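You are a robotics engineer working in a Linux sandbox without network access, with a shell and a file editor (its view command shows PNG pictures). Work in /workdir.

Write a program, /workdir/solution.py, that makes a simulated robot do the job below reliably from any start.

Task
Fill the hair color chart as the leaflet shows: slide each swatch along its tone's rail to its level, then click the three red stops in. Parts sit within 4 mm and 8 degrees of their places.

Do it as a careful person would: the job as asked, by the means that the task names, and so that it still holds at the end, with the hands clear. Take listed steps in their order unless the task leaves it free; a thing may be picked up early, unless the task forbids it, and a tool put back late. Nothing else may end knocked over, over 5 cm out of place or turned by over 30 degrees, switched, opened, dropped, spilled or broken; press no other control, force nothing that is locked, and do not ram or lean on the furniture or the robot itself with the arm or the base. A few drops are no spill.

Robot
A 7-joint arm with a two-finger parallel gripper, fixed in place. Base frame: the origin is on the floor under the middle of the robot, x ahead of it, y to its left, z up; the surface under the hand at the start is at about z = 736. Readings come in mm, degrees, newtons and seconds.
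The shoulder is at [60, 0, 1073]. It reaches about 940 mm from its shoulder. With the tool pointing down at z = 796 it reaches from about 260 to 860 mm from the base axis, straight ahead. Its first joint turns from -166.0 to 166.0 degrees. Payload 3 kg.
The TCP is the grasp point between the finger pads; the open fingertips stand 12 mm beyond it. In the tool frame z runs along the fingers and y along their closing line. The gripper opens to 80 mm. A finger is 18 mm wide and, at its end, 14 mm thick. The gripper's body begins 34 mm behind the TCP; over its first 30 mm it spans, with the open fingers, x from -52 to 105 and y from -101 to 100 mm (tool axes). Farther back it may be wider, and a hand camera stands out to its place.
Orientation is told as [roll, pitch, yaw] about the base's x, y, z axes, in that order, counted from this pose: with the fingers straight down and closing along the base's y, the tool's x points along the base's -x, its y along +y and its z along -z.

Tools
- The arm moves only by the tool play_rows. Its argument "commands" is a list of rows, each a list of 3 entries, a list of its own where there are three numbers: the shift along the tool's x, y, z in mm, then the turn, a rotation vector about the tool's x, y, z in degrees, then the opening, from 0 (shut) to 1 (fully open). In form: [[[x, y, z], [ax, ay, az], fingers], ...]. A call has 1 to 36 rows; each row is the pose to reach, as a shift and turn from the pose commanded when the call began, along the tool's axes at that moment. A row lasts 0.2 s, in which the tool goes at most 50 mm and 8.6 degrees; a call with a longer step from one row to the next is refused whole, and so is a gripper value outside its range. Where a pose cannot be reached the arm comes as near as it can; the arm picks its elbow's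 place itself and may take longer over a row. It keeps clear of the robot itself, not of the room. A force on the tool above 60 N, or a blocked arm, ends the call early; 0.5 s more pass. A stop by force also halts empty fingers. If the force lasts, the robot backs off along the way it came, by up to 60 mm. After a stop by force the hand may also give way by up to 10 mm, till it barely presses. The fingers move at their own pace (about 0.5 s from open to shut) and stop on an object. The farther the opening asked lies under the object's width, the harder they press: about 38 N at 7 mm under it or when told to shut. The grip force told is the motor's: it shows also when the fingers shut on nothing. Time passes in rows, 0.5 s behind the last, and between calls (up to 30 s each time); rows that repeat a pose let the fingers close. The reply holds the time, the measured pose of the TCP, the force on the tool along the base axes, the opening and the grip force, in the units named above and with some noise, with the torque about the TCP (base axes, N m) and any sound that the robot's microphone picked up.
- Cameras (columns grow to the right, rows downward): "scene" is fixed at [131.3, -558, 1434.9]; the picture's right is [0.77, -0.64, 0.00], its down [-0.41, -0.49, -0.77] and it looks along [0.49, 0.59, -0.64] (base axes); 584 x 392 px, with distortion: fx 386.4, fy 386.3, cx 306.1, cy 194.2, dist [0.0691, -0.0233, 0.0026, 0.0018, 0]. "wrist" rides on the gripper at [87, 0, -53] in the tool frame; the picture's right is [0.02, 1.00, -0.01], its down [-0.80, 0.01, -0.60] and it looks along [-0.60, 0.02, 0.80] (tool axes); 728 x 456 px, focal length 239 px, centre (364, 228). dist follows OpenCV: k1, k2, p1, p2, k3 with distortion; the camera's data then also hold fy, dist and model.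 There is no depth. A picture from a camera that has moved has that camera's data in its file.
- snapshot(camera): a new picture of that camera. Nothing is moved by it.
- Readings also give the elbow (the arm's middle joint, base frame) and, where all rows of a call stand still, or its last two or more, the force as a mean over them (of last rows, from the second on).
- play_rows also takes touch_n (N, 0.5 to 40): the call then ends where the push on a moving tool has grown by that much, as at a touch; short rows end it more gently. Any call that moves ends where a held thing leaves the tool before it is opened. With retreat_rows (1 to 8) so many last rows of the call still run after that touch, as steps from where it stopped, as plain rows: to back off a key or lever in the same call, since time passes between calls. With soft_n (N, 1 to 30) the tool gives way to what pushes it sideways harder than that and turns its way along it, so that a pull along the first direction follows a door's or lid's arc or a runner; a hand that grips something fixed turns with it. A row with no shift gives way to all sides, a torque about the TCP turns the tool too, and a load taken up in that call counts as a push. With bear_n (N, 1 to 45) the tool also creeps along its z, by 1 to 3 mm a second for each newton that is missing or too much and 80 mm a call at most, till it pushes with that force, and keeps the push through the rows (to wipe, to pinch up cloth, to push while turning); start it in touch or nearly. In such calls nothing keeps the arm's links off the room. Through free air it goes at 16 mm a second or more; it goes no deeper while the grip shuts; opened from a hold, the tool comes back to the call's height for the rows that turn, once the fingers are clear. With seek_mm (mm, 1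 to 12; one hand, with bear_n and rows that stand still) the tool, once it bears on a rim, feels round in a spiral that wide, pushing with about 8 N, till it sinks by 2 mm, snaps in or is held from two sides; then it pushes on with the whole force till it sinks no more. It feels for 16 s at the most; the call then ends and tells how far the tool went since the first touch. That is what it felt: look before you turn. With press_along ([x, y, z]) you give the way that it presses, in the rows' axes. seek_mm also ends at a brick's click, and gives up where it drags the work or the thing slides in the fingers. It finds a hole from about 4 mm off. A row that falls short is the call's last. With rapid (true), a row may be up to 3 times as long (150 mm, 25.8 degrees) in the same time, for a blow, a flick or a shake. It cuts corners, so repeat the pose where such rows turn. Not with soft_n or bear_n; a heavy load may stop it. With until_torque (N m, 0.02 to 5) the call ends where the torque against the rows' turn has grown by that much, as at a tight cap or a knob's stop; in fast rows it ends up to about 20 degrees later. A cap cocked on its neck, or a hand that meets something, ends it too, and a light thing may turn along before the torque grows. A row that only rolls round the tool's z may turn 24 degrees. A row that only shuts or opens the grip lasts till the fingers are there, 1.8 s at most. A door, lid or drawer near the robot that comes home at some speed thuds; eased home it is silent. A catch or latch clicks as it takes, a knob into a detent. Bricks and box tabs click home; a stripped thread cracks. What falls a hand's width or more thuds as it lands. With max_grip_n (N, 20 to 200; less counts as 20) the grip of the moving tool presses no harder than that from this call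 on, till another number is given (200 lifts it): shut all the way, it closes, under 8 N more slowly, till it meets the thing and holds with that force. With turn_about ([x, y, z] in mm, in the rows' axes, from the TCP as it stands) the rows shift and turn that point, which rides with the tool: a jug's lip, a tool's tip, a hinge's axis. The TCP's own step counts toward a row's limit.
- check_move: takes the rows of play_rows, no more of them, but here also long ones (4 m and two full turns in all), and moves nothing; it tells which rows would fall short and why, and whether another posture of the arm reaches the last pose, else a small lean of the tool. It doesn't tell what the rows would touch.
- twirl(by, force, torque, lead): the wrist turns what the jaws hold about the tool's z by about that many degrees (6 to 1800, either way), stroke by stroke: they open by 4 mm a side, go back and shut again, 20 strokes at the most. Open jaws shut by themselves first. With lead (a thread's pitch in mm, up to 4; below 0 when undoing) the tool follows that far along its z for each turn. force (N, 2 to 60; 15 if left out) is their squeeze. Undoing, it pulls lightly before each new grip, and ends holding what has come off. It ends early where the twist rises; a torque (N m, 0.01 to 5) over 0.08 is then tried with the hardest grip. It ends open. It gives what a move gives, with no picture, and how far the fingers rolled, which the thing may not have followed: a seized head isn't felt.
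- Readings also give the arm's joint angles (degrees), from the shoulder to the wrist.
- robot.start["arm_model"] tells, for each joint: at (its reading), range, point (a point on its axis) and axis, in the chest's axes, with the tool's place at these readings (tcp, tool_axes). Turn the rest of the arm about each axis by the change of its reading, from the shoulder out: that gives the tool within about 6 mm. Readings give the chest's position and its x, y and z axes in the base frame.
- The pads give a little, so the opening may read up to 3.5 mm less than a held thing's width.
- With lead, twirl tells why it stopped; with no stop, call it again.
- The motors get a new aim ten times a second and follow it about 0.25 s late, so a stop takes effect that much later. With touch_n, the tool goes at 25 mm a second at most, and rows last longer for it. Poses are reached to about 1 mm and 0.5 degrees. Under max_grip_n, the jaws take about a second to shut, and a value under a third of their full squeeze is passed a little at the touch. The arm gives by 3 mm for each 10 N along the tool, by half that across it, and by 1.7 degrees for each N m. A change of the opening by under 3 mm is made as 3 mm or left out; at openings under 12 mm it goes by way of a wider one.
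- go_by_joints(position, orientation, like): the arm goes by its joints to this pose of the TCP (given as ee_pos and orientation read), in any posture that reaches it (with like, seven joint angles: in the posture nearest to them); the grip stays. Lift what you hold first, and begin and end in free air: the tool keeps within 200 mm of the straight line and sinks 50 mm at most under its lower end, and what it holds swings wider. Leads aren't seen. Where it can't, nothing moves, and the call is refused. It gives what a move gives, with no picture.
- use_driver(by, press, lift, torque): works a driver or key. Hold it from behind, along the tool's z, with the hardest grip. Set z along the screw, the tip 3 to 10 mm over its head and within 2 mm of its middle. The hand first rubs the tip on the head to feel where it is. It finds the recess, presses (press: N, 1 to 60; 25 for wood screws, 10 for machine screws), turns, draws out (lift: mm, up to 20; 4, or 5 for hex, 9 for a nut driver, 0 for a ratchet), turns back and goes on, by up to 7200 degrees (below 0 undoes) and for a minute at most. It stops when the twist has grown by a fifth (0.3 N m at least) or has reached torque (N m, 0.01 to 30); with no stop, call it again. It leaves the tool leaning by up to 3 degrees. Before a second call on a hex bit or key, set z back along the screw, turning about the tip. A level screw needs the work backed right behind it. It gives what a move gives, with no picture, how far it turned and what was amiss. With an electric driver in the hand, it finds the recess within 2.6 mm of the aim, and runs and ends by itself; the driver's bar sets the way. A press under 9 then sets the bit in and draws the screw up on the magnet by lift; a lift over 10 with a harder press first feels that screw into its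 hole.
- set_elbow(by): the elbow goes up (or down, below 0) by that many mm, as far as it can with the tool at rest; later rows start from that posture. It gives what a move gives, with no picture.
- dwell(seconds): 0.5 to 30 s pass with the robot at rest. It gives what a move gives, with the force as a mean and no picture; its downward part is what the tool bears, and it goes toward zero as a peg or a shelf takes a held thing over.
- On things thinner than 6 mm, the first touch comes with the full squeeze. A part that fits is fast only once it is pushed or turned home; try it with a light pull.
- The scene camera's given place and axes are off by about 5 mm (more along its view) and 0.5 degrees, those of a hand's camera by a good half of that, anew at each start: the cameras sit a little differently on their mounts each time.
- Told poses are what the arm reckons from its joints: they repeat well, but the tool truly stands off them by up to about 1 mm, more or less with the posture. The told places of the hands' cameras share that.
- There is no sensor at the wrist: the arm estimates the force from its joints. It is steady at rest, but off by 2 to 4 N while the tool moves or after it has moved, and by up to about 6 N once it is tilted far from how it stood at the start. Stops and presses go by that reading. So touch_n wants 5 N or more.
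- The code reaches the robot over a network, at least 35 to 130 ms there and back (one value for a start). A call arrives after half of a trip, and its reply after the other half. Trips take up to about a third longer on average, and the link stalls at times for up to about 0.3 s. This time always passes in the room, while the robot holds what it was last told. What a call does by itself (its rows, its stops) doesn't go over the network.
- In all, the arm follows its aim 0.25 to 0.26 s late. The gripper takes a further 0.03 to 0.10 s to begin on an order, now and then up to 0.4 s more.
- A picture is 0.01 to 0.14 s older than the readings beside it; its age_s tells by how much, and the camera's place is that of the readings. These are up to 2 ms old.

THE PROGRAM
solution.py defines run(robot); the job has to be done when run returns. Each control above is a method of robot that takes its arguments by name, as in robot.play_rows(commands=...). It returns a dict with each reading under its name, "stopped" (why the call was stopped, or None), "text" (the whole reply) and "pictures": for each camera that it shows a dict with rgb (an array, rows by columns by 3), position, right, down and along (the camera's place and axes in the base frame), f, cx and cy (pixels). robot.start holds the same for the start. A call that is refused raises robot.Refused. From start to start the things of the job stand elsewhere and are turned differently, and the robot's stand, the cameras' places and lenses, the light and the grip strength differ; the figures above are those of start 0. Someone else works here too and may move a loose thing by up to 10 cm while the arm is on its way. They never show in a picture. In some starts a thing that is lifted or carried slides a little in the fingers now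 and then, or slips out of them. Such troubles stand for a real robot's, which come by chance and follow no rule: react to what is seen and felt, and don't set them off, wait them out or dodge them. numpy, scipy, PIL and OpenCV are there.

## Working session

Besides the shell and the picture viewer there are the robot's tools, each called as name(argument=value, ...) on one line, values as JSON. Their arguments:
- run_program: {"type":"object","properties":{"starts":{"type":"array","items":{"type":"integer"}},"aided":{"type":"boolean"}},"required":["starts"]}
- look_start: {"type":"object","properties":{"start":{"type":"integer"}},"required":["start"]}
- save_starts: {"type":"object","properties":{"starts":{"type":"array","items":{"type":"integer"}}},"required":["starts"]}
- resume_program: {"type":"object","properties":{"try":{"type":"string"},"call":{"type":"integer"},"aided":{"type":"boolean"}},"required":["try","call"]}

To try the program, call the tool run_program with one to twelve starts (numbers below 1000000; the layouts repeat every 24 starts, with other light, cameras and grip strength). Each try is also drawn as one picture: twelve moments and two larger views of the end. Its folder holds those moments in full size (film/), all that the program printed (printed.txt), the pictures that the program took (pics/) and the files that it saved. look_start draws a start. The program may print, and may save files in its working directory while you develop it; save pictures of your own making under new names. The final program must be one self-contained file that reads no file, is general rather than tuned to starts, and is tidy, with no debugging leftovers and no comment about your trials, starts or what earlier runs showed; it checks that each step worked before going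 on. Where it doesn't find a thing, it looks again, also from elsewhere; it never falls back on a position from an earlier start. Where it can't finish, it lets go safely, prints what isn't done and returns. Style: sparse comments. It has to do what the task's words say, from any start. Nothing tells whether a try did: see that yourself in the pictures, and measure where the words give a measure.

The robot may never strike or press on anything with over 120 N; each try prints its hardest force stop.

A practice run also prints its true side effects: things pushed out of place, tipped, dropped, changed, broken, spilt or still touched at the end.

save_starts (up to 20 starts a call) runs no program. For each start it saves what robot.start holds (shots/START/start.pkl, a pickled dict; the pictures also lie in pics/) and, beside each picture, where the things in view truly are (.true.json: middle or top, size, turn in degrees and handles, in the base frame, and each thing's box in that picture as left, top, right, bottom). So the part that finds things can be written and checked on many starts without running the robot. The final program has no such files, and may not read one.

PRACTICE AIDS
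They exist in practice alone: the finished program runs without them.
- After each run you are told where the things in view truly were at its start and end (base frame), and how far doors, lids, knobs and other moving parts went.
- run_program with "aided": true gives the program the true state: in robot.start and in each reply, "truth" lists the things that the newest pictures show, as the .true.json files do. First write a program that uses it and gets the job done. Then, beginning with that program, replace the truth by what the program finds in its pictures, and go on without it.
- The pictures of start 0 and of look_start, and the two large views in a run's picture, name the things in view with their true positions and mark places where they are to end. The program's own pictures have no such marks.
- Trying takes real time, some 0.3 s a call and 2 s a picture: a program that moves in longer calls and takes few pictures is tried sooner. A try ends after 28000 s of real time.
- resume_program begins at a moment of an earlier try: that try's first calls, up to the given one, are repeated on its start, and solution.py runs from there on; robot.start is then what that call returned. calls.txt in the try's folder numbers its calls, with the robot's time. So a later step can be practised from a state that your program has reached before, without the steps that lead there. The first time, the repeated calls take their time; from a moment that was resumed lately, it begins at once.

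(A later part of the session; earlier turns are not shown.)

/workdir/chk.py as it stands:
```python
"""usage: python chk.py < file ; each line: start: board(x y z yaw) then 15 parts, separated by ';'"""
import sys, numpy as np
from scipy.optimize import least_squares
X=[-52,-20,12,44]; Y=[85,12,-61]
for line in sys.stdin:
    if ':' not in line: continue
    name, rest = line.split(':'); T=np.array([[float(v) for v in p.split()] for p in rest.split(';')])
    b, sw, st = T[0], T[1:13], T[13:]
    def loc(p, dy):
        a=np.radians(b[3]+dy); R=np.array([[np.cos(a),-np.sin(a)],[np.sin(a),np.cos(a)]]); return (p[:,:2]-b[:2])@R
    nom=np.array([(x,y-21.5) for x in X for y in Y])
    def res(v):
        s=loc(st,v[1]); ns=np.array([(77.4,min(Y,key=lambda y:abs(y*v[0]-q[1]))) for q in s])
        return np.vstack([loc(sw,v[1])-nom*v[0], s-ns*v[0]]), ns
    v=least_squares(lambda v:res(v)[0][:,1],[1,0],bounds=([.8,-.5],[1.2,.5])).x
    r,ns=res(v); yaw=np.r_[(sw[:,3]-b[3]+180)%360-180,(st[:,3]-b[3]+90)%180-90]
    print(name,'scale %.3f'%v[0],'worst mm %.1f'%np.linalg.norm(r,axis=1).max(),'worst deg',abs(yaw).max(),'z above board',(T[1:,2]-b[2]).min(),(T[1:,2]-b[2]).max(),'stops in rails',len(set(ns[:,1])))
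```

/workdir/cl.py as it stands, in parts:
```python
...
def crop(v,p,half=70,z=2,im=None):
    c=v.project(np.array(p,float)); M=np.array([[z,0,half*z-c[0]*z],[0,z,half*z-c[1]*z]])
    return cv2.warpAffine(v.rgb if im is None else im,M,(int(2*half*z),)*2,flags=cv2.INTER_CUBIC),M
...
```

run_program(starts=[408,409,410,411,412,413,414,415,416,417,418,431])

```text
start 408: the program ran to its end; ended at 787 s after 520 calls; force stops 0; side effects: none; picture: runs/027_start408/film.png
truly, at the start (base frame, mm): color chart board middle [647.0, 99.0, 748.0], turned -99.0 degrees; hair swatch middle [718.0, -132.0, 749.0], turned -159.0 degrees; hair swatch middle [447.0, 210.0, 749.0], turned 36.0 degrees; hair swatch middle [830.0, 370.0, 749.0], turned 163.0 degrees; hair swatch middle [666.0, 353.0, 749.0], turned -40.0 degrees; hair swatch middle [372.0, -146.0, 749.0], turned -124.0 degrees; hair swatch middle [816.0, -233.0, 749.0], turned 115.0 degrees; hair swatch middle [589.0, -238.0, 749.0], turned -116.0 degrees; hair swatch middle [491.0, -112.0, 749.0], turned 36.0 degrees; hair swatch middle [744.0, 257.0, 749.0], turned 177.0 degrees; hair swatch middle [532.0, 479.0, 749.0], turned 171.0 degrees; hair swatch middle [538.0, 368.0, 749.0], turned -84.0 degrees; hair swatch middle [692.0, 477.0, 749.0], turned -80.0 degrees; rail stop middle [507.0, -366.0, 749.0], turned 83.0 degrees; rail stop middle [536.0, 281.0, 749.0], turned 82.0 degrees; rail stop middle [602.0, -55.0, 749.0], turned 0.0 degrees
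truly, at the end (base frame, mm): color chart board middle [646.0, 99.0, 748.0], turned -99.0 degrees; hair swatch middle [717.0, 141.0, 761.0], turned -99.0 degrees; hair swatch middle [645.0, 152.0, 761.0], turned -99.0 degrees; hair swatch middle [572.0, 163.0, 761.0], turned -99.0 degrees; hair swatch middle [712.0, 109.0, 761.0], turned -99.0 degrees; hair swatch middle [639.0, 121.0, 761.0], turned -99.0 degrees; hair swatch middle [567.0, 132.0, 761.0], turned -99.0 degrees; hair swatch middle [707.0, 78.0, 761.0], turned -99.0 degrees; hair swatch middle [634.0, 89.0, 761.0], turned -99.0 degrees; hair swatch middle [562.0, 100.0, 761.0], turned -99.0 degrees; hair swatch middle [702.0, 46.0, 761.0], turned -99.0 degrees; hair swatch middle [629.0, 57.0, 761.0], turned -99.0 degrees; hair swatch middle [557.0, 68.0, 761.0], turned -99.0 degrees; rail stop middle [574.0, 32.0, 761.0], turned -99.0 degrees; rail stop middle [646.0, 21.0, 761.0], turned 81.0 degrees; rail stop middle [718.0, 10.0, 761.0], turned 81.0 degrees
Trying swatch 3C again: it doesn't go into the pocket.
The chart is filled and its three stops are in.

start 409: the program ran to its end; ended at 982 s after 646 calls; force stops 0; side effects: none; picture: runs/027_start409/film.png
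truly, at the start (base frame, mm): color chart board middle [649.0, 161.0, 749.0], turned -99.0 degrees; hair swatch middle [636.0, 382.0, 750.0], turned 112.0 degrees; hair swatch middle [580.0, -139.0, 750.0], turned 38.0 degrees; hair swatch middle [535.0, -205.0, 750.0], turned 90.0 degrees; hair swatch middle [512.0, 427.0, 750.0], turned -30.0 degrees; hair swatch middle [364.0, 476.0, 750.0], turned -25.0 degrees; hair swatch middle [574.0, 545.0, 750.0], turned 104.0 degrees; hair swatch middle [476.0, -139.0, 750.0], turned 26.0 degrees; hair swatch middle [455.0, 223.0, 750.0], turned -131.0 degrees; hair swatch middle [655.0, -47.0, 750.0], turned 29.0 degrees; hair swatch middle [426.0, 36.0, 750.0], turned 32.0 degrees; hair swatch middle [727.0, 366.0, 750.0], turned 166.0 degrees; hair swatch middle [386.0, -90.0, 750.0], turned -92.0 degrees; rail stop middle [764.0, -98.0, 750.0], turned 94.0 degrees; rail stop middle [781.0, 500.0, 750.0], turned 161.0 degrees; rail stop middle [658.0, -331.0, 750.0], turned -133.0 degrees
truly, at the end (base frame, mm): color chart board middle [649.0, 161.0, 749.0], turned -100.0 degrees; hair swatch middle [722.0, 203.0, 763.0], turned -99.0 degrees; hair swatch middle [648.0, 216.0, 763.0], turned -100.0 degrees; hair swatch middle [573.0, 228.0, 763.0], turned -100.0 degrees; hair swatch middle [717.0, 171.0, 763.0], turned -99.0 degrees; hair swatch middle [643.0, 183.0, 763.0], turned -100.0 degrees; hair swatch middle [568.0, 196.0, 763.0], turned -100.0 degrees; hair swatch middle [711.0, 138.0, 763.0], turned -100.0 degrees; hair swatch middle [637.0, 151.0, 763.0], turned -100.0 degrees; hair swatch middle [562.0, 163.0, 763.0], turned -100.0 degrees; hair swatch middle [706.0, 106.0, 763.0], turned -100.0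 degrees; hair swatch middle [632.0, 118.0, 763.0], turned -100.0 degrees; hair swatch middle [557.0, 131.0, 763.0], turned -100.0 degrees; rail stop middle [722.0, 68.0, 763.0], turned -100.0 degrees; rail stop middle [573.0, 93.0, 763.0], turned -99.0 degrees; rail stop middle [648.0, 81.0, 763.0], turned 80.0 degrees
Trying swatch 5C again: the arm stopped in row 13: the held thing left the tool.
Trying swatch 7N again: it doesn't go into the pocket.
Trying swatch 7C again: it doesn't go into the pocket.
Trying swatch 9V again: the arm stopped in row 5: the held thing left the tool.
The chart is filled and its three stops are in.

start 410: the program ran to its end; ended at 685 s after 461 calls; force stops 0; side effects: none; picture: runs/027_start410/film.png
truly, at the start (base frame, mm): color chart board middle [658.0, 30.0, 761.0], turned -103.0 degrees; hair swatch middle [718.0, 224.0, 762.0], turned 27.0 degrees; hair swatch middle [605.0, -165.0, 762.0], turned 65.0 degrees; hair swatch middle [633.0, -435.0, 762.0], turned -33.0 degrees; hair swatch middle [530.0, -414.0, 762.0], turned -135.0 degrees; hair swatch middle [697.0, 556.0, 762.0], turned 169.0 degrees; hair swatch middle [639.0, 230.0, 762.0], turned -107.0 degrees; hair swatch middle [549.0, 341.0, 762.0], turned 117.0 degrees; hair swatch middle [744.0, -273.0, 762.0], turned -146.0 degrees; hair swatch middle [485.0, -279.0, 762.0], turned 72.0 degrees; hair swatch middle [396.0, 32.0, 762.0], turned -166.0 degrees; hair swatch middle [442.0, -80.0, 762.0], turned 66.0 degrees; hair swatch middle [630.0, -275.0, 762.0], turned -117.0 degrees; rail stop middle [418.0, -240.0, 762.0], turned 7.0 degrees; rail stop middle [621.0, 326.0, 762.0], turned -170.0 degrees; rail stop middle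 [434.0, -154.0, 762.0], turned 173.0 degrees
truly, at the end (base frame, mm): color chart board middle [659.0, 31.0, 761.0], turned -103.0 degrees; hair swatch middle [732.0, 68.0, 774.0], turned -103.0 degrees; hair swatch middle [661.0, 84.0, 774.0], turned -103.0 degrees; hair swatch middle [590.0, 100.0, 774.0], turned -103.0 degrees; hair swatch middle [724.0, 37.0, 774.0], turned -103.0 degrees; hair swatch middle [653.0, 53.0, 774.0], turned -103.0 degrees; hair swatch middle [582.0, 68.0, 774.0], turned -103.0 degrees; hair swatch middle [717.0, 5.0, 774.0], turned -103.0 degrees; hair swatch middle [647.0, 21.0, 774.0], turned -103.0 degrees; hair swatch middle [575.0, 37.0, 774.0], turned -103.0 degrees; hair swatch middle [710.0, -26.0, 774.0], turned -103.0 degrees; hair swatch middle [639.0, -10.0, 774.0], turned -103.0 degrees; hair swatch middle [568.0, 6.0, 774.0], turned -103.0 degrees; rail stop middle [653.0, -47.0, 774.0], turned 77.0 degrees; rail stop middle [582.0, -31.0, 774.0], turned 77.0 degrees; rail stop middle [725.0, -63.0, 774.0], turned 77.0 degrees
The chart is filled and its three stops are in.

start 411: the program ran to its end; ended at 740 s after 498 calls; force stops 0; side effects: none; picture: runs/027_start411/film.png
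truly, at the start (base frame, mm): color chart board middle [657.0, -56.0, 746.0], turned -95.0 degrees; hair swatch middle [626.0, 135.0, 747.0], turned -120.0 degrees; hair swatch middle [742.0, -241.0, 747.0], turned -70.0 degrees; hair swatch middle [687.0, -382.0, 747.0], turned -100.0 degrees; hair swatch middle [631.0, -464.0, 747.0], turned 146.0 degrees; hair swatch middle [471.0, -50.0, 747.0], turned 133.0 degrees; hair swatch middle [610.0, -295.0, 747.0], turned -126.0 degrees; hair swatch middle [432.0, 99.0, 747.0], turned -41.0 degrees; hair swatch middle [365.0, -301.0, 747.0], turned 1.0 degrees; hair swatch middle [784.0, 330.0, 747.0], turned 3.0 degrees; hair swatch middle [501.0, -256.0, 747.0], turned -83.0 degrees; hair swatch middle [563.0, 288.0, 747.0], turned 62.0 degrees; hair swatch middle [672.0, 203.0, 747.0], turned 61.0 degrees; rail stop middle [388.0, -125.0, 747.0], turned -143.0 degrees; rail stop middle [645.0, 362.0, 747.0], turned 1.0 degrees; rail stop middle [510.0, -335.0, 747.0], turned 3.0 degrees
truly, at the end (base frame, mm): color chart board middle [657.0, -56.0, 746.0], turned -95.0 degrees; hair swatch middle [729.0, -6.0, 760.0], turned -95.0 degrees; hair swatch middle [652.0, 1.0, 760.0], turned -95.0 degrees; hair swatch middle [573.0, 8.0, 760.0], turned -95.0 degrees; hair swatch middle [727.0, -41.0, 760.0], turned -95.0 degrees; hair swatch middle [648.0, -34.0, 760.0], turned -96.0 degrees; hair swatch middle [569.0, -27.0, 760.0], turned -95.0 degrees; hair swatch middle [724.0, -75.0, 760.0], turned -95.0 degrees; hair swatch middle [645.0, -68.0, 760.0], turned -96.0 degrees; hair swatch middle [566.0, -61.0, 760.0], turned -95.0 degrees; hair swatch middle [721.0, -110.0, 760.0], turned -95.0 degrees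; hair swatch middle [642.0, -103.0, 760.0], turned -96.0 degrees; hair swatch middle [563.0, -96.0, 760.0], turned -95.0 degrees; rail stop middle [741.0, -148.0, 760.0], turned -95.0 degrees; rail stop middle [583.0, -134.0, 760.0], turned -95.0 degrees; rail stop middle [662.0, -141.0, 760.0], turned 85.0 degrees
Trying the stop of rail C again: the arm stopped in row 9: the held thing left the tool.
The chart is filled and its three stops are in.

start 412: the program ran to its end; ended at 792 s after 532 calls; force stops 0; side effects: none; picture: runs/027_start412/film.png
truly, at the start (base frame, mm): color chart board middle [700.0, 146.0, 744.0], turned -101.0 degrees; hair swatch middle [591.0, -99.0, 745.0], turned -86.0 degrees; hair swatch middle [592.0, -238.0, 745.0], turned -21.0 degrees; hair swatch middle [428.0, 278.0, 745.0], turned 45.0 degrees; hair swatch middle [406.0, -221.0, 745.0], turned -4.0 degrees; hair swatch middle [690.0, 452.0, 745.0], turned 116.0 degrees; hair swatch middle [789.0, 464.0, 745.0], turned 43.0 degrees; hair swatch middle [646.0, 325.0, 745.0], turned 20.0 degrees; hair swatch middle [477.0, 11.0, 745.0], turned 9.0 degrees; hair swatch middle [693.0, -89.0, 745.0], turned 26.0 degrees; hair swatch middle [780.0, 324.0, 745.0], turned -80.0 degrees; hair swatch middle [636.0, -328.0, 745.0], turned 170.0 degrees; hair swatch middle [799.0, 275.0, 745.0], turned 86.0 degrees; rail stop middle [390.0, 1.0, 745.0], turned -29.0 degrees; rail stop middle [693.0, 355.0, 745.0], turned -175.0 degrees; rail stop middle [779.0, -128.0, 745.0], turned 87.0 degrees
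truly, at the end (base frame, mm): color chart board middle [700.0, 147.0, 744.0], turned -101.0 degrees; hair swatch middle [768.0, 184.0, 756.0], turned -101.0 degrees; hair swatch middle [700.0, 197.0, 756.0], turned -101.0 degrees; hair swatch middle [633.0, 210.0, 756.0], turned -101.0 degrees; hair swatch middle [762.0, 154.0, 756.0], turned -101.0 degrees; hair swatch middle [695.0, 167.0, 756.0], turned -101.0 degrees; hair swatch middle [627.0, 180.0, 756.0], turned -101.0 degrees; hair swatch middle [757.0, 125.0, 756.0], turned -101.0 degrees; hair swatch middle [689.0, 138.0, 756.0], turned -101.0 degrees; hair swatch middle [622.0, 151.0, 756.0], turned -101.0 degrees; hair swatch middle [751.0, 95.0, 756.0], turned -101.0 degrees; hair swatch middle [684.0, 108.0, 756.0], turned -101.0 degrees; hair swatch middle [616.0, 121.0, 756.0], turned -102.0 degrees; rail stop middle [630.0, 86.0, 756.0], turned 79.0 degrees; rail stop middle [765.0, 60.0, 756.0], turned 79.0 degrees; rail stop middle [697.0, 73.0, 756.0], turned -101.0 degrees
The chart is filled and its three stops are in.

start 413: the program ran to its end; ended at 1004 s after 663 calls; force stops 0; side effects: none; picture: runs/027_start413/film.png
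truly, at the start (base frame, mm): color chart board middle [636.0, -67.0, 747.0], turned -99.0 degrees; hair swatch middle [657.0, -316.0, 748.0], turned -147.0 degrees; hair swatch middle [344.0, 243.0, 748.0], turned -164.0 degrees; hair swatch middle [747.0, -411.0, 748.0], turned -94.0 degrees; hair swatch middle [584.0, 267.0, 748.0], turned 55.0 degrees; hair swatch middle [710.0, 262.0, 748.0], turned 103.0 degrees; hair swatch middle [457.0, 219.0, 748.0], turned -97.0 degrees; hair swatch middle [462.0, -290.0, 748.0], turned -105.0 degrees; hair swatch middle [570.0, -368.0, 748.0], turned 151.0 degrees; hair swatch middle [718.0, 130.0, 748.0], turned 97.0 degrees; hair swatch middle [588.0, -260.0, 748.0], turned 178.0 degrees; hair swatch middle [645.0, 191.0, 748.0], turned 76.0 degrees; hair swatch middle [678.0, -415.0, 748.0], turned -178.0 degrees; rail stop middle [705.0, -241.0, 748.0], turned -119.0 degrees; rail stop middle [572.0, 367.0, 748.0], turned 32.0 degrees; rail stop middle [382.0, -333.0, 748.0], turned -50.0 degrees
truly, at the end (base frame, mm): color chart board middle [636.0, -67.0, 747.0], turned -99.0 degrees; hair swatch middle [711.0, -23.0, 761.0], turned -99.0 degrees; hair swatch middle [634.0, -11.0, 761.0], turned -99.0 degrees; hair swatch middle [558.0, 1.0, 761.0], turned -99.0 degrees; hair swatch middle [705.0, -56.0, 761.0], turned -99.0 degrees; hair swatch middle [628.0, -44.0, 761.0], turned -99.0 degrees; hair swatch middle [553.0, -33.0, 761.0], turned -99.0 degrees; hair swatch middle [700.0, -89.0, 761.0], turned -99.0 degrees; hair swatch middle [623.0, -78.0, 761.0], turned -99.0 degrees; hair swatch middle [548.0, -66.0, 761.0], turned -99.0 degrees; hair swatch middle [695.0, -123.0, 761.0], turned -99.0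 degrees; hair swatch middle [619.0, -111.0, 761.0], turned -99.0 degrees; hair swatch middle [543.0, -100.0, 761.0], turned -99.0 degrees; rail stop middle [712.0, -162.0, 761.0], turned 81.0 degrees; rail stop middle [559.0, -138.0, 761.0], turned -99.0 degrees; rail stop middle [636.0, -150.0, 761.0], turned 81.0 degrees
Trying swatch 9C again: it doesn't go into the pocket.
Trying the stop of rail N again: it doesn't go into the pocket.
Trying the stop of rail N again: the arm stopped in row 19: the held thing left the tool.
Trying the stop of rail N again: the fingers don't hold it.
Trying the stop of rail C again: it doesn't go into the pocket.
The chart is filled and its three stops are in.

start 414: the program ran to its end; ended at 719 s after 503 calls; force stops 0; side effects: none; picture: runs/027_start414/film.png
truly, at the start (base frame, mm): color chart board middle [644.0, 54.0, 744.0], turned -76.0 degrees; hair swatch middle [628.0, -321.0, 745.0], turned -24.0 degrees; hair swatch middle [638.0, 380.0, 745.0], turned 40.0 degrees; hair swatch middle [396.0, 310.0, 745.0], turned -151.0 degrees; hair swatch middle [839.0, 284.0, 745.0], turned 14.0 degrees; hair swatch middle [516.0, 460.0, 745.0], turned -122.0 degrees; hair swatch middle [512.0, -327.0, 745.0], turned 128.0 degrees; hair swatch middle [720.0, 254.0, 745.0], turned -90.0 degrees; hair swatch middle [714.0, 332.0, 745.0], turned -104.0 degrees; hair swatch middle [470.0, 171.0, 745.0], turned -164.0 degrees; hair swatch middle [444.0, -107.0, 745.0], turned -157.0 degrees; hair swatch middle [686.0, -226.0, 745.0], turned -138.0 degrees; hair swatch middle [421.0, 1.0, 745.0], turned -12.0 degrees; rail stop middle [353.0, -137.0, 745.0], turned -120.0 degrees; rail stop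 middle [615.0, 203.0, 745.0], turned 133.0 degrees; rail stop middle [743.0, -134.0, 745.0], turned 32.0 degrees
truly, at the end (base frame, mm): color chart board middle [644.0, 54.0, 744.0], turned -76.0 degrees; hair swatch middle [690.0, 118.0, 756.0], turned -76.0 degrees; hair swatch middle [623.0, 101.0, 756.0], turned -76.0 degrees; hair swatch middle [555.0, 83.0, 756.0], turned -76.0 degrees; hair swatch middle [698.0, 88.0, 756.0], turned -76.0 degrees; hair swatch middle [630.0, 71.0, 756.0], turned -76.0 degrees; hair swatch middle [562.0, 53.0, 756.0], turned -76.0 degrees; hair swatch middle [705.0, 58.0, 756.0], turned -76.0 degrees; hair swatch middle [638.0, 41.0, 756.0], turned -76.0 degrees; hair swatch middle [570.0, 24.0, 756.0], turned -76.0 degrees; hair swatch middle [713.0, 29.0, 756.0], turned -76.0 degrees; hair swatch middle [645.0, 11.0, 756.0], turned -76.0 degrees; hair swatch middle [577.0, -6.0, 756.0], turned -76.0 degrees; rail stop middle [606.0, -32.0, 756.0], turned 104.0 degrees; rail stop middle [674.0, -15.0, 756.0], turned -76.0 degrees; rail stop middle [742.0, 3.0, 756.0], turned 104.0 degrees
The chart is filled and its three stops are in.

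start 415: the program ran to its end; ended at 938 s after 606 calls; force stops 0; side effects: none; picture: runs/027_start415/film.png
truly, at the start (base frame, mm): color chart board middle [663.0, 116.0, 745.0], turned -101.0 degrees; hair swatch middle [582.0, -61.0, 746.0], turned 171.0 degrees; hair swatch middle [734.0, 562.0, 746.0], turned 42.0 degrees; hair swatch middle [527.0, 567.0, 746.0], turned -55.0 degrees; hair swatch middle [435.0, -225.0, 746.0], turned 173.0 degrees; hair swatch middle [432.0, 292.0, 746.0], turned -8.0 degrees; hair swatch middle [721.0, -62.0, 746.0], turned -98.0 degrees; hair swatch middle [619.0, 469.0, 746.0], turned 111.0 degrees; hair swatch middle [651.0, -268.0, 746.0], turned -151.0 degrees; hair swatch middle [750.0, -133.0, 746.0], turned 99.0 degrees; hair swatch middle [632.0, 313.0, 746.0], turned -89.0 degrees; hair swatch middle [536.0, -142.0, 746.0], turned -51.0 degrees; hair swatch middle [460.0, 193.0, 746.0], turned -171.0 degrees; rail stop middle [622.0, -124.0, 746.0], turned -28.0 degrees; rail stop middle [432.0, 372.0, 746.0], turned 33.0 degrees; rail stop middle [478.0, 36.0, 746.0], turned 76.0 degrees
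truly, at the end (base frame, mm): color chart board middle [663.0, 119.0, 745.0], turned -102.0 degrees; hair swatch middle [737.0, 156.0, 759.0], turned -102.0 degrees; hair swatch middle [665.0, 171.0, 759.0], turned -102.0 degrees; hair swatch middle [593.0, 187.0, 759.0], turned -102.0 degrees; hair swatch middle [729.0, 125.0, 759.0], turned -102.0 degrees; hair swatch middle [658.0, 140.0, 759.0], turned -102.0 degrees; hair swatch middle [586.0, 156.0, 759.0], turned -102.0 degrees; hair swatch middle [723.0, 93.0, 759.0], turned -102.0 degrees; hair swatch middle [651.0, 108.0, 759.0], turned -102.0 degrees; hair swatch middle [580.0, 124.0, 759.0], turned -102.0 degrees; hair swatch middle [717.0, 62.0, 759.0], turned -102.0 degrees; hair swatch middle [644.0, 76.0, 759.0], turned -102.0 degrees; hair swatch middle [572.0, 93.0, 759.0], turned -102.0 degrees; rail stop middle [659.0, 40.0, 759.0], turned 78.0 degrees; rail stop middle [587.0, 55.0, 759.0], turned 77.0 degrees; rail stop middle [731.0, 24.0, 759.0], turned -102.0 degrees
Trying the stop of rail V again: it doesn't go into the pocket.
Trying the stop of rail V again: the arm stopped in row 7: the held thing left the tool.
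The chart is filled and its three stops are in.

start 416: the program ran to its end; ended at 810 s after 572 calls; force stops 0; side effects: none; picture: runs/027_start416/film.png
truly, at the start (base frame, mm): color chart board middle [497.0, 488.0, 760.0], turned 116.0 degrees; hair swatch middle [119.0, 543.0, 761.0], turned 25.0 degrees; hair swatch middle [353.0, 687.0, 761.0], turned 62.0 degrees; hair swatch middle [393.0, 126.0, 761.0], turned 62.0 degrees; hair swatch middle [630.0, 324.0, 761.0], turned 173.0 degrees; hair swatch middle [453.0, 752.0, 761.0], turned -170.0 degrees; hair swatch middle [254.0, 745.0, 761.0], turned -83.0 degrees; hair swatch middle [712.0, 208.0, 761.0], turned -161.0 degrees; hair swatch middle [584.0, 146.0, 761.0], turned -118.0 degrees; hair swatch middle [471.0, 264.0, 761.0], turned -155.0 degrees; hair swatch middle [100.0, 752.0, 761.0], turned 42.0 degrees; hair swatch middle [274.0, 397.0, 761.0], turned 68.0 degrees; hair swatch middle [215.0, 624.0, 761.0], turned -126.0 degrees; rail stop middle [621.0, 19.0, 761.0], turned 122.0 degrees; rail stop middle [104.0, 626.0, 761.0], turned -9.0 degrees; rail stop middle [437.0, 211.0, 761.0], turned 117.0 degrees
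truly, at the end (base frame, mm): color chart board middle [497.0, 488.0, 760.0], turned 116.0 degrees; hair swatch middle [465.0, 419.0, 772.0], turned 116.0 degrees; hair swatch middle [526.0, 448.0, 772.0], turned 116.0 degrees; hair swatch middle [587.0, 478.0, 772.0], turned 116.0 degrees; hair swatch middle [453.0, 445.0, 772.0], turned 116.0 degrees; hair swatch middle [514.0, 475.0, 772.0], turned 116.0 degrees; hair swatch middle [575.0, 504.0, 772.0], turned 116.0 degrees; hair swatch middle [439.0, 472.0, 772.0], turned 116.0 degrees; hair swatch middle [500.0, 501.0, 772.0], turned 116.0 degrees; hair swatch middle [562.0, 531.0, 772.0], turned 115.0 degrees; hair swatch middle [426.0, 499.0, 772.0], turned 115.0 degrees; hair swatch middle [488.0, 528.0, 772.0], turned 115.0 degrees; hair swatch middle [549.0, 557.0, 772.0], turned 115.0 degrees; rail stop middle [517.0, 577.0, 772.0], turned 116.0 degrees; rail stop middle [456.0, 548.0, 772.0], turned 116.0 degrees; rail stop middle [395.0, 518.0, 772.0], turned 116.0 degrees
Trying swatch 5N again: it doesn't go into the pocket.
Trying the stop of rail C again: the arm stopped in row 11: the held thing left the tool.
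The chart is filled and its three stops are in.

start 417: the program ran to its end; ended at 856 s after 597 calls; force stops 0; side effects: none; picture: runs/027_start417/film.png
truly, at the start (base frame, mm): color chart board middle [523.0, 452.0, 750.0], turned -44.0 degrees; hair swatch middle [692.0, 267.0, 750.0], turned -142.0 degrees; hair swatch middle [470.0, 685.0, 750.0], turned 133.0 degrees; hair swatch middle [286.0, 709.0, 750.0], turned -96.0 degrees; hair swatch middle [419.0, 760.0, 750.0], turned -140.0 degrees; hair swatch middle [432.0, 227.0, 750.0], turned 42.0 degrees; hair swatch middle [763.0, 346.0, 750.0], turned 119.0 degrees; hair swatch middle [153.0, 437.0, 750.0], turned -125.0 degrees; hair swatch middle [635.0, 172.0, 750.0], turned 10.0 degrees; hair swatch middle [738.0, 92.0, 750.0], turned 125.0 degrees; hair swatch middle [617.0, 82.0, 750.0], turned -160.0 degrees; hair swatch middle [370.0, 572.0, 750.0], turned -44.0 degrees; hair swatch middle [128.0, 670.0, 750.0], turned -81.0 degrees; rail stop middle [523.0, 18.0, 751.0], turned 42.0 degrees; rail stop middle [331.0, 352.0, 751.0], turned 113.0 degrees; rail stop middle [701.0, 380.0, 751.0], turned 58.0 degrees
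truly, at the end (base frame, mm): color chart board middle [523.0, 452.0, 750.0], turned -44.0 degrees; hair swatch middle [529.0, 534.0, 762.0], turned -44.0 degrees; hair swatch middle [479.0, 482.0, 762.0], turned -44.0 degrees; hair swatch middle [428.0, 429.0, 762.0], turned -44.0 degrees; hair swatch middle [552.0, 512.0, 762.0], turned -44.0 degrees; hair swatch middle [502.0, 460.0, 762.0], turned -44.0 degrees; hair swatch middle [451.0, 407.0, 762.0], turned -44.0 degrees; hair swatch middle [575.0, 490.0, 762.0], turned -44.0 degrees; hair swatch middle [524.0, 437.0, 762.0], turned -44.0 degrees; hair swatch middle [474.0, 385.0, 762.0], turned -44.0 degrees; hair swatch middle [598.0, 467.0, 762.0], turned -44.0 degrees; hair swatch middle [548.0, 415.0, 762.0], turned -44.0 degrees; hair swatch middle [497.0, 363.0, 762.0], turned -44.0 degrees; rail stop middle [536.0, 355.0, 763.0], turned 136.0 degrees; rail stop middle [638.0, 460.0, 763.0], turned 136.0 degrees; rail stop middle [587.0, 407.0, 763.0], turned 136.0 degrees
Trying swatch 3C again: it doesn't go into the pocket.
Trying swatch 5C again: it doesn't go into the pocket.
Trying swatch 7C again: the fingers don't hold it.
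Trying swatch 9V again: the arm stopped in row 18: the held thing left the tool.
Trying the stop of rail N again: the fingers don't hold it.
The chart is filled and its three stops are in.

start 418: the program ran to its end; ended at 753 s after 502 calls; force stops 0; side effects: none; picture: runs/027_start418/film.png
truly, at the start (base frame, mm): color chart board middle [463.0, 509.0, 752.0], turned -32.0 degrees; hair swatch middle [692.0, 371.0, 753.0], turned -113.0 degrees; hair swatch middle [255.0, 399.0, 753.0], turned -80.0 degrees; hair swatch middle [277.0, 633.0, 753.0], turned -85.0 degrees; hair swatch middle [680.0, 62.0, 753.0], turned -38.0 degrees; hair swatch middle [336.0, 715.0, 753.0], turned -52.0 degrees; hair swatch middle [168.0, 698.0, 753.0], turned -38.0 degrees; hair swatch middle [749.0, 203.0, 753.0], turned 22.0 degrees; hair swatch middle [403.0, 815.0, 753.0], turned -141.0 degrees; hair swatch middle [161.0, 544.0, 753.0], turned 97.0 degrees; hair swatch middle [590.0, 371.0, 753.0], turned 62.0 degrees; hair swatch middle [209.0, 842.0, 753.0], turned 156.0 degrees; hair swatch middle [427.0, 235.0, 753.0], turned -46.0 degrees; rail stop middle [507.0, 214.0, 753.0], turned -159.0 degrees; rail stop middle [80.0, 731.0, 753.0], turned -103.0 degrees; rail stop middle [801.0, 391.0, 753.0], turned 61.0 degrees
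truly, at the end (base frame, mm): color chart board middle [463.0, 509.0, 752.0], turned -32.0 degrees; hair swatch middle [453.0, 594.0, 766.0], turned -32.0 degrees; hair swatch middle [412.0, 529.0, 766.0], turned -32.0 degrees; hair swatch middle [372.0, 465.0, 766.0], turned -33.0 degrees; hair swatch middle [481.0, 575.0, 766.0], turned -32.0 degrees; hair swatch middle [440.0, 511.0, 766.0], turned -33.0 degrees; hair swatch middle [399.0, 447.0, 766.0], turned -33.0 degrees; hair swatch middle [509.0, 558.0, 766.0], turned -32.0 degrees; hair swatch middle [468.0, 493.0, 766.0], turned -33.0 degrees; hair swatch middle [428.0, 429.0, 766.0], turned -33.0 degrees; hair swatch middle [537.0, 540.0, 766.0], turned -33.0 degrees; hair swatch middle [497.0, 476.0, 766.0], turned -33.0 degrees; hair swatch middle [456.0, 411.0, 766.0], turned -33.0 degrees; rail stop middle [578.0, 540.0, 766.0], turned 147.0 degrees; rail stop middle [497.0, 412.0, 766.0], turned 148.0 degrees; rail stop middle [538.0, 476.0, 766.0], turned 148.0 degrees
The chart is filled and its three stops are in.

start 431: the program ran to its end; ended at 745 s after 486 calls; force stops 0; side effects: none; picture: runs/027_start431/film.png
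truly, at the start (base frame, mm): color chart board middle [632.0, 85.0, 756.0], turned -96.0 degrees; hair swatch middle [721.0, 311.0, 757.0], turned 119.0 degrees; hair swatch middle [492.0, -236.0, 757.0], turned -69.0 degrees; hair swatch middle [641.0, 391.0, 757.0], turned -150.0 degrees; hair swatch middle [723.0, 381.0, 757.0], turned 147.0 degrees; hair swatch middle [406.0, 284.0, 757.0], turned 127.0 degrees; hair swatch middle [432.0, 468.0, 757.0], turned 82.0 degrees; hair swatch middle [669.0, -275.0, 757.0], turned 137.0 degrees; hair swatch middle [455.0, 219.0, 757.0], turned 104.0 degrees; hair swatch middle [483.0, -98.0, 757.0], turned 157.0 degrees; hair swatch middle [626.0, 290.0, 757.0], turned 154.0 degrees; hair swatch middle [671.0, -98.0, 757.0], turned -95.0 degrees; hair swatch middle [410.0, 70.0, 757.0], turned 1.0 degrees; rail stop middle [746.0, -98.0, 757.0], turned -48.0 degrees; rail stop middle [528.0, 442.0, 757.0], turned -152.0 degrees; rail stop middle [649.0, -221.0, 757.0], turned 174.0 degrees
truly, at the end (base frame, mm): color chart board middle [632.0, 85.0, 756.0], turned -96.0 degrees; hair swatch middle [706.0, 133.0, 770.0], turned -96.0 degrees; hair swatch middle [628.0, 141.0, 770.0], turned -96.0 degrees; hair swatch middle [551.0, 149.0, 770.0], turned -96.0 degrees; hair swatch middle [701.0, 99.0, 770.0], turned -96.0 degrees; hair swatch middle [624.0, 107.0, 770.0], turned -96.0 degrees; hair swatch middle [547.0, 115.0, 770.0], turned -96.0 degrees; hair swatch middle [698.0, 65.0, 770.0], turned -96.0 degrees; hair swatch middle [621.0, 73.0, 770.0], turned -96.0 degrees; hair swatch middle [543.0, 81.0, 770.0], turned -96.0 degrees; hair swatch middle [695.0, 31.0, 770.0], turned -96.0 degrees;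 hair swatch middle [617.0, 39.0, 770.0], turned -96.0 degrees; hair swatch middle [539.0, 47.0, 770.0], turned -96.0 degrees; rail stop middle [714.0, -7.0, 770.0], turned 84.0 degrees; rail stop middle [559.0, 9.0, 770.0], turned 84.0 degrees; rail stop middle [637.0, 1.0, 770.0], turned 84.0 degrees
Trying swatch 3C again: the fingers don't hold it.
The chart is filled and its three stops are in.
```

```bash
cd /workdir; python chk.py <<'E'
408: 646 99 748 -99;717 141 761 -99;645 152 761 -99;572 163 761 -99;712 109 761 -99;639 121 761 -99;567 132 761 -99;707 78 761 -99;634 89 761 -99;562 100 761 -99;702 46 761 -99;629 57 761 -99;557 68 761 -99;574 32 761 -99;646 21 761 81;718 10 761 81
409: 649 161 749 -100;722 203 763 -99;648 216 763 -100;573 228 763 -100;717 171 763 -99;643 183 763 -100;568 196 763 -100;711 138 763 -100;637 151 763 -100;562 163 763 -100;706 106 763 -100;632 118 763 -100;557 131 763 -100;722 68 763 -100;573 93 763 -99;648 81 763 80
410: 659 31 761 -103;732 68 774 -103;661 84 774 -103;590 100 774 -103;724 37 774 -103;653 53 774 -103;582 68 774 -103;717 5 774 -103;647 21 774 -103;575 37 774 -103;710 -26 774 -103;639 -10 774 -103;568 6 774 -103;653 -47 774 77;582 -31 774 77;725 -63 774 77
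411: 657 -56 746 -95;729 -6 760 -95;652 1 760 -95;573 8 760 -95;727 -41 760 -95;648 -34 760 -96;569 -27 760 -95;724 -75 760 -95;645 -68 760 -96;566 -61 760 -95;721 -110 760 -95;642 -103 760 -96;563 -96 760 -95;741 -148 760 -95;583 -134 760 -95;662 -141 760 85
412: 700 147 744 -101;768 184 756 -101;700 197 756 -101;633 210 756 -101;762 154 756 -101;695 167 756 -101;627 180 756 -101;757 125 756 -101;689 138 756 -101;622 151 756 -101;751 95 756 -101;684 108 756 -101;616 121 756 -102;630 86 756 79;765 60 756 79;697 73 756 -101
413: 636 -67 747 -99;711 -23 761 -99;634 -11 761 -99;558 1 761 -99;705 -56 761 -99;628 -44 761 -99;553 -33 761 -99;700 -89 761 -99;623 -78 761 -99;548 -66 761 -99;695 -123 761 -99;619 -111 761 -99;543 -100 761 -99;712 -162 761 81;559 -138 761 -99;636 -150 761 81
414: 644 54 744 -76;690 118 756 -76;623 101 756 -76;555 83 756 -76;698 88 756 -76;630 71 756 -76;562 53 756 -76;705 58 756 -76;638 41 756 -76;570 24 756 -76;713 29 756 -76;645 11 756 -76;577 -6 756 -76;606 -32 756 104;674 -15 756 -76;742 3 756 104
415: 663 119 745 -102;737 156 759 -102;665 171 759 -102;593 187 759 -102;729 125 759 -102;658 140 759 -102;586 156 759 -102;723 93 759 -102;651 108 759 -102;580 124 759 -102;717 62 759 -102;644 76 759 -102;572 93 759 -102;659 40 759 78;587 55 759 77;731 24 759 -102
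416: 497 488 760 116;465 419 772 116;526 448 772 116;587 478 772 116;453 445 772 116;514 475 772 116;575 504 772 116;439 472 772 116;500 501 772 116;562 531 772 115;426 499 772 115;488 528 772 115;549 557 772 115;517 577 772 116;456 548 772 116;395 518 772 116
417: 523 452 750 -44;529 534 762 -44;479 482 762 -44;428 429 762 -44;552 512 762 -44;502 460 762 -44;451 407 762 -44;575 490 762 -44;524 437 762 -44;474 385 762 -44;598 467 762 -44;548 415 762 -44;497 363 762 -44;536 355 763 136;638 460 763 136;587 407 763 136
418: 463 509 752 -32;453 594 766 -32;412 529 766 -32;372 465 766 -33;481 575 766 -32;440 511 766 -33;399 447 766 -33;509 558 766 -32;468 493 766 -33;428 429 766 -33;537 540 766 -33;497 476 766 -33;456 411 766 -33;578 540 766 147;497 412 766 148;538 476 766 148
431: 632 85 756 -96;706 133 770 -96;628 141 770 -96;551 149 770 -96;701 99 770 -96;624 107 770 -96;547 115 770 -96;698 65 770 -96;621 73 770 -96;543 81 770 -96;695 31 770 -96;617 39 770 -96;539 47 770 -96;714 -7 770 84;559 9 770 84;637 1 770 84
E
cmp solution.py runs/027_start408/solution.py && echo "solution.py is the file that was tried"
python - <<'E'
import glob
from PIL import Image
ims=[Image.open(f).crop((960,400,1280,600)).resize((480,300),Image.LANCZOS) for f in sorted(glob.glob('runs/027_*/film.png'))]
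M=Image.new('RGB',(480*4,300*3))
for i,im in enumerate(ims): M.paste(im,(480*(i%4),300*(i//4)))
M.save('v/ends027.png')
E
```

```text
408 scale 1.004 worst mm 1.1 worst deg 0.0 z above board 13.0 13.0 stops in rails 3
409 scale 1.035 worst mm 1.1 worst deg 1.0 z above board 14.0 14.0 stops in rails 3
410 scale 1.000 worst mm 1.5 worst deg 0.0 z above board 13.0 13.0 stops in rails 3
411 scale 1.085 worst mm 1.8 worst deg 1.0 z above board 14.0 14.0 stops in rails 3
412 scale 0.941 worst mm 0.8 worst deg 1.0 z above board 12.0 12.0 stops in rails 3
413 scale 1.057 worst mm 1.4 worst deg 0.0 z above board 14.0 14.0 stops in rails 3
414 scale 0.960 worst mm 1.1 worst deg 0.0 z above board 12.0 12.0 stops in rails 3
415 scale 1.007 worst mm 1.7 worst deg 1.0 z above board 14.0 14.0 stops in rails 3
416 scale 0.930 worst mm 1.4 worst deg 1.0 z above board 12.0 12.0 stops in rails 3
417 scale 0.998 worst mm 1.1 worst deg 0.0 z above board 12.0 13.0 stops in rails 3
418 scale 1.042 worst mm 1.1 worst deg 1.0 z above board 14.0 14.0 stops in rails 3
431 scale 1.067 worst mm 0.9 worst deg 0.0 z above board 14.0 14.0 stops in rails 3
solution.py is the file that was tried
```

View /workdir/v/ends027.png

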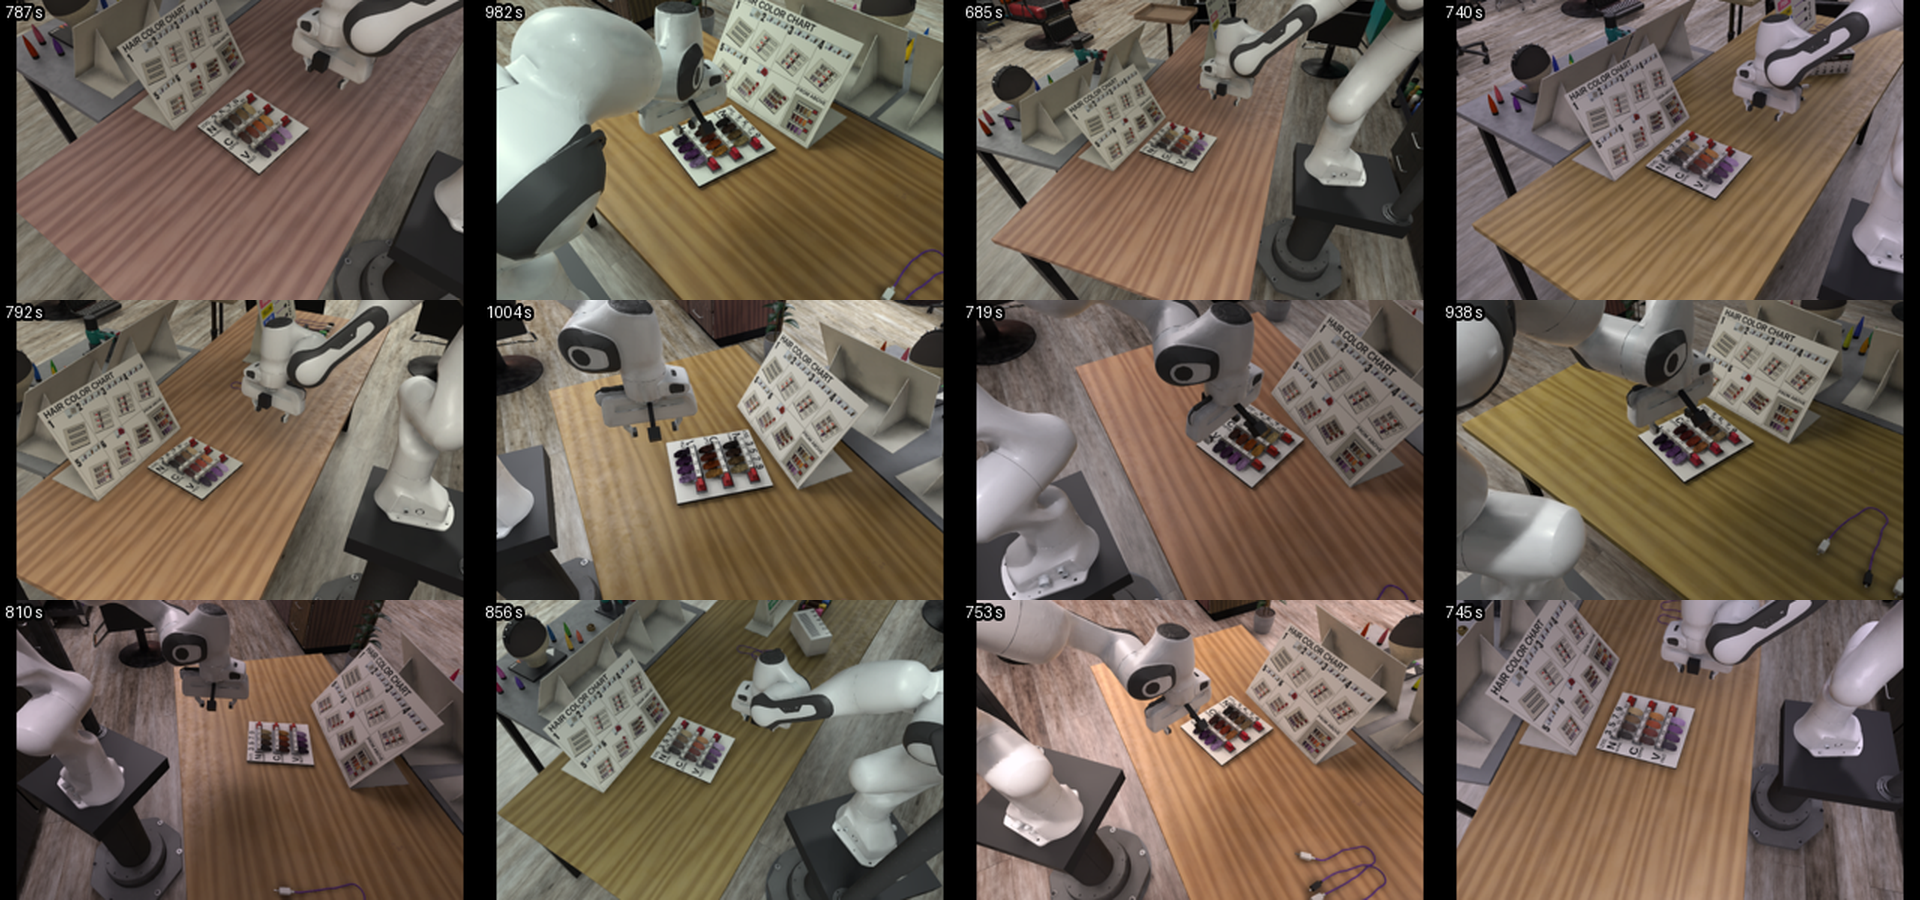

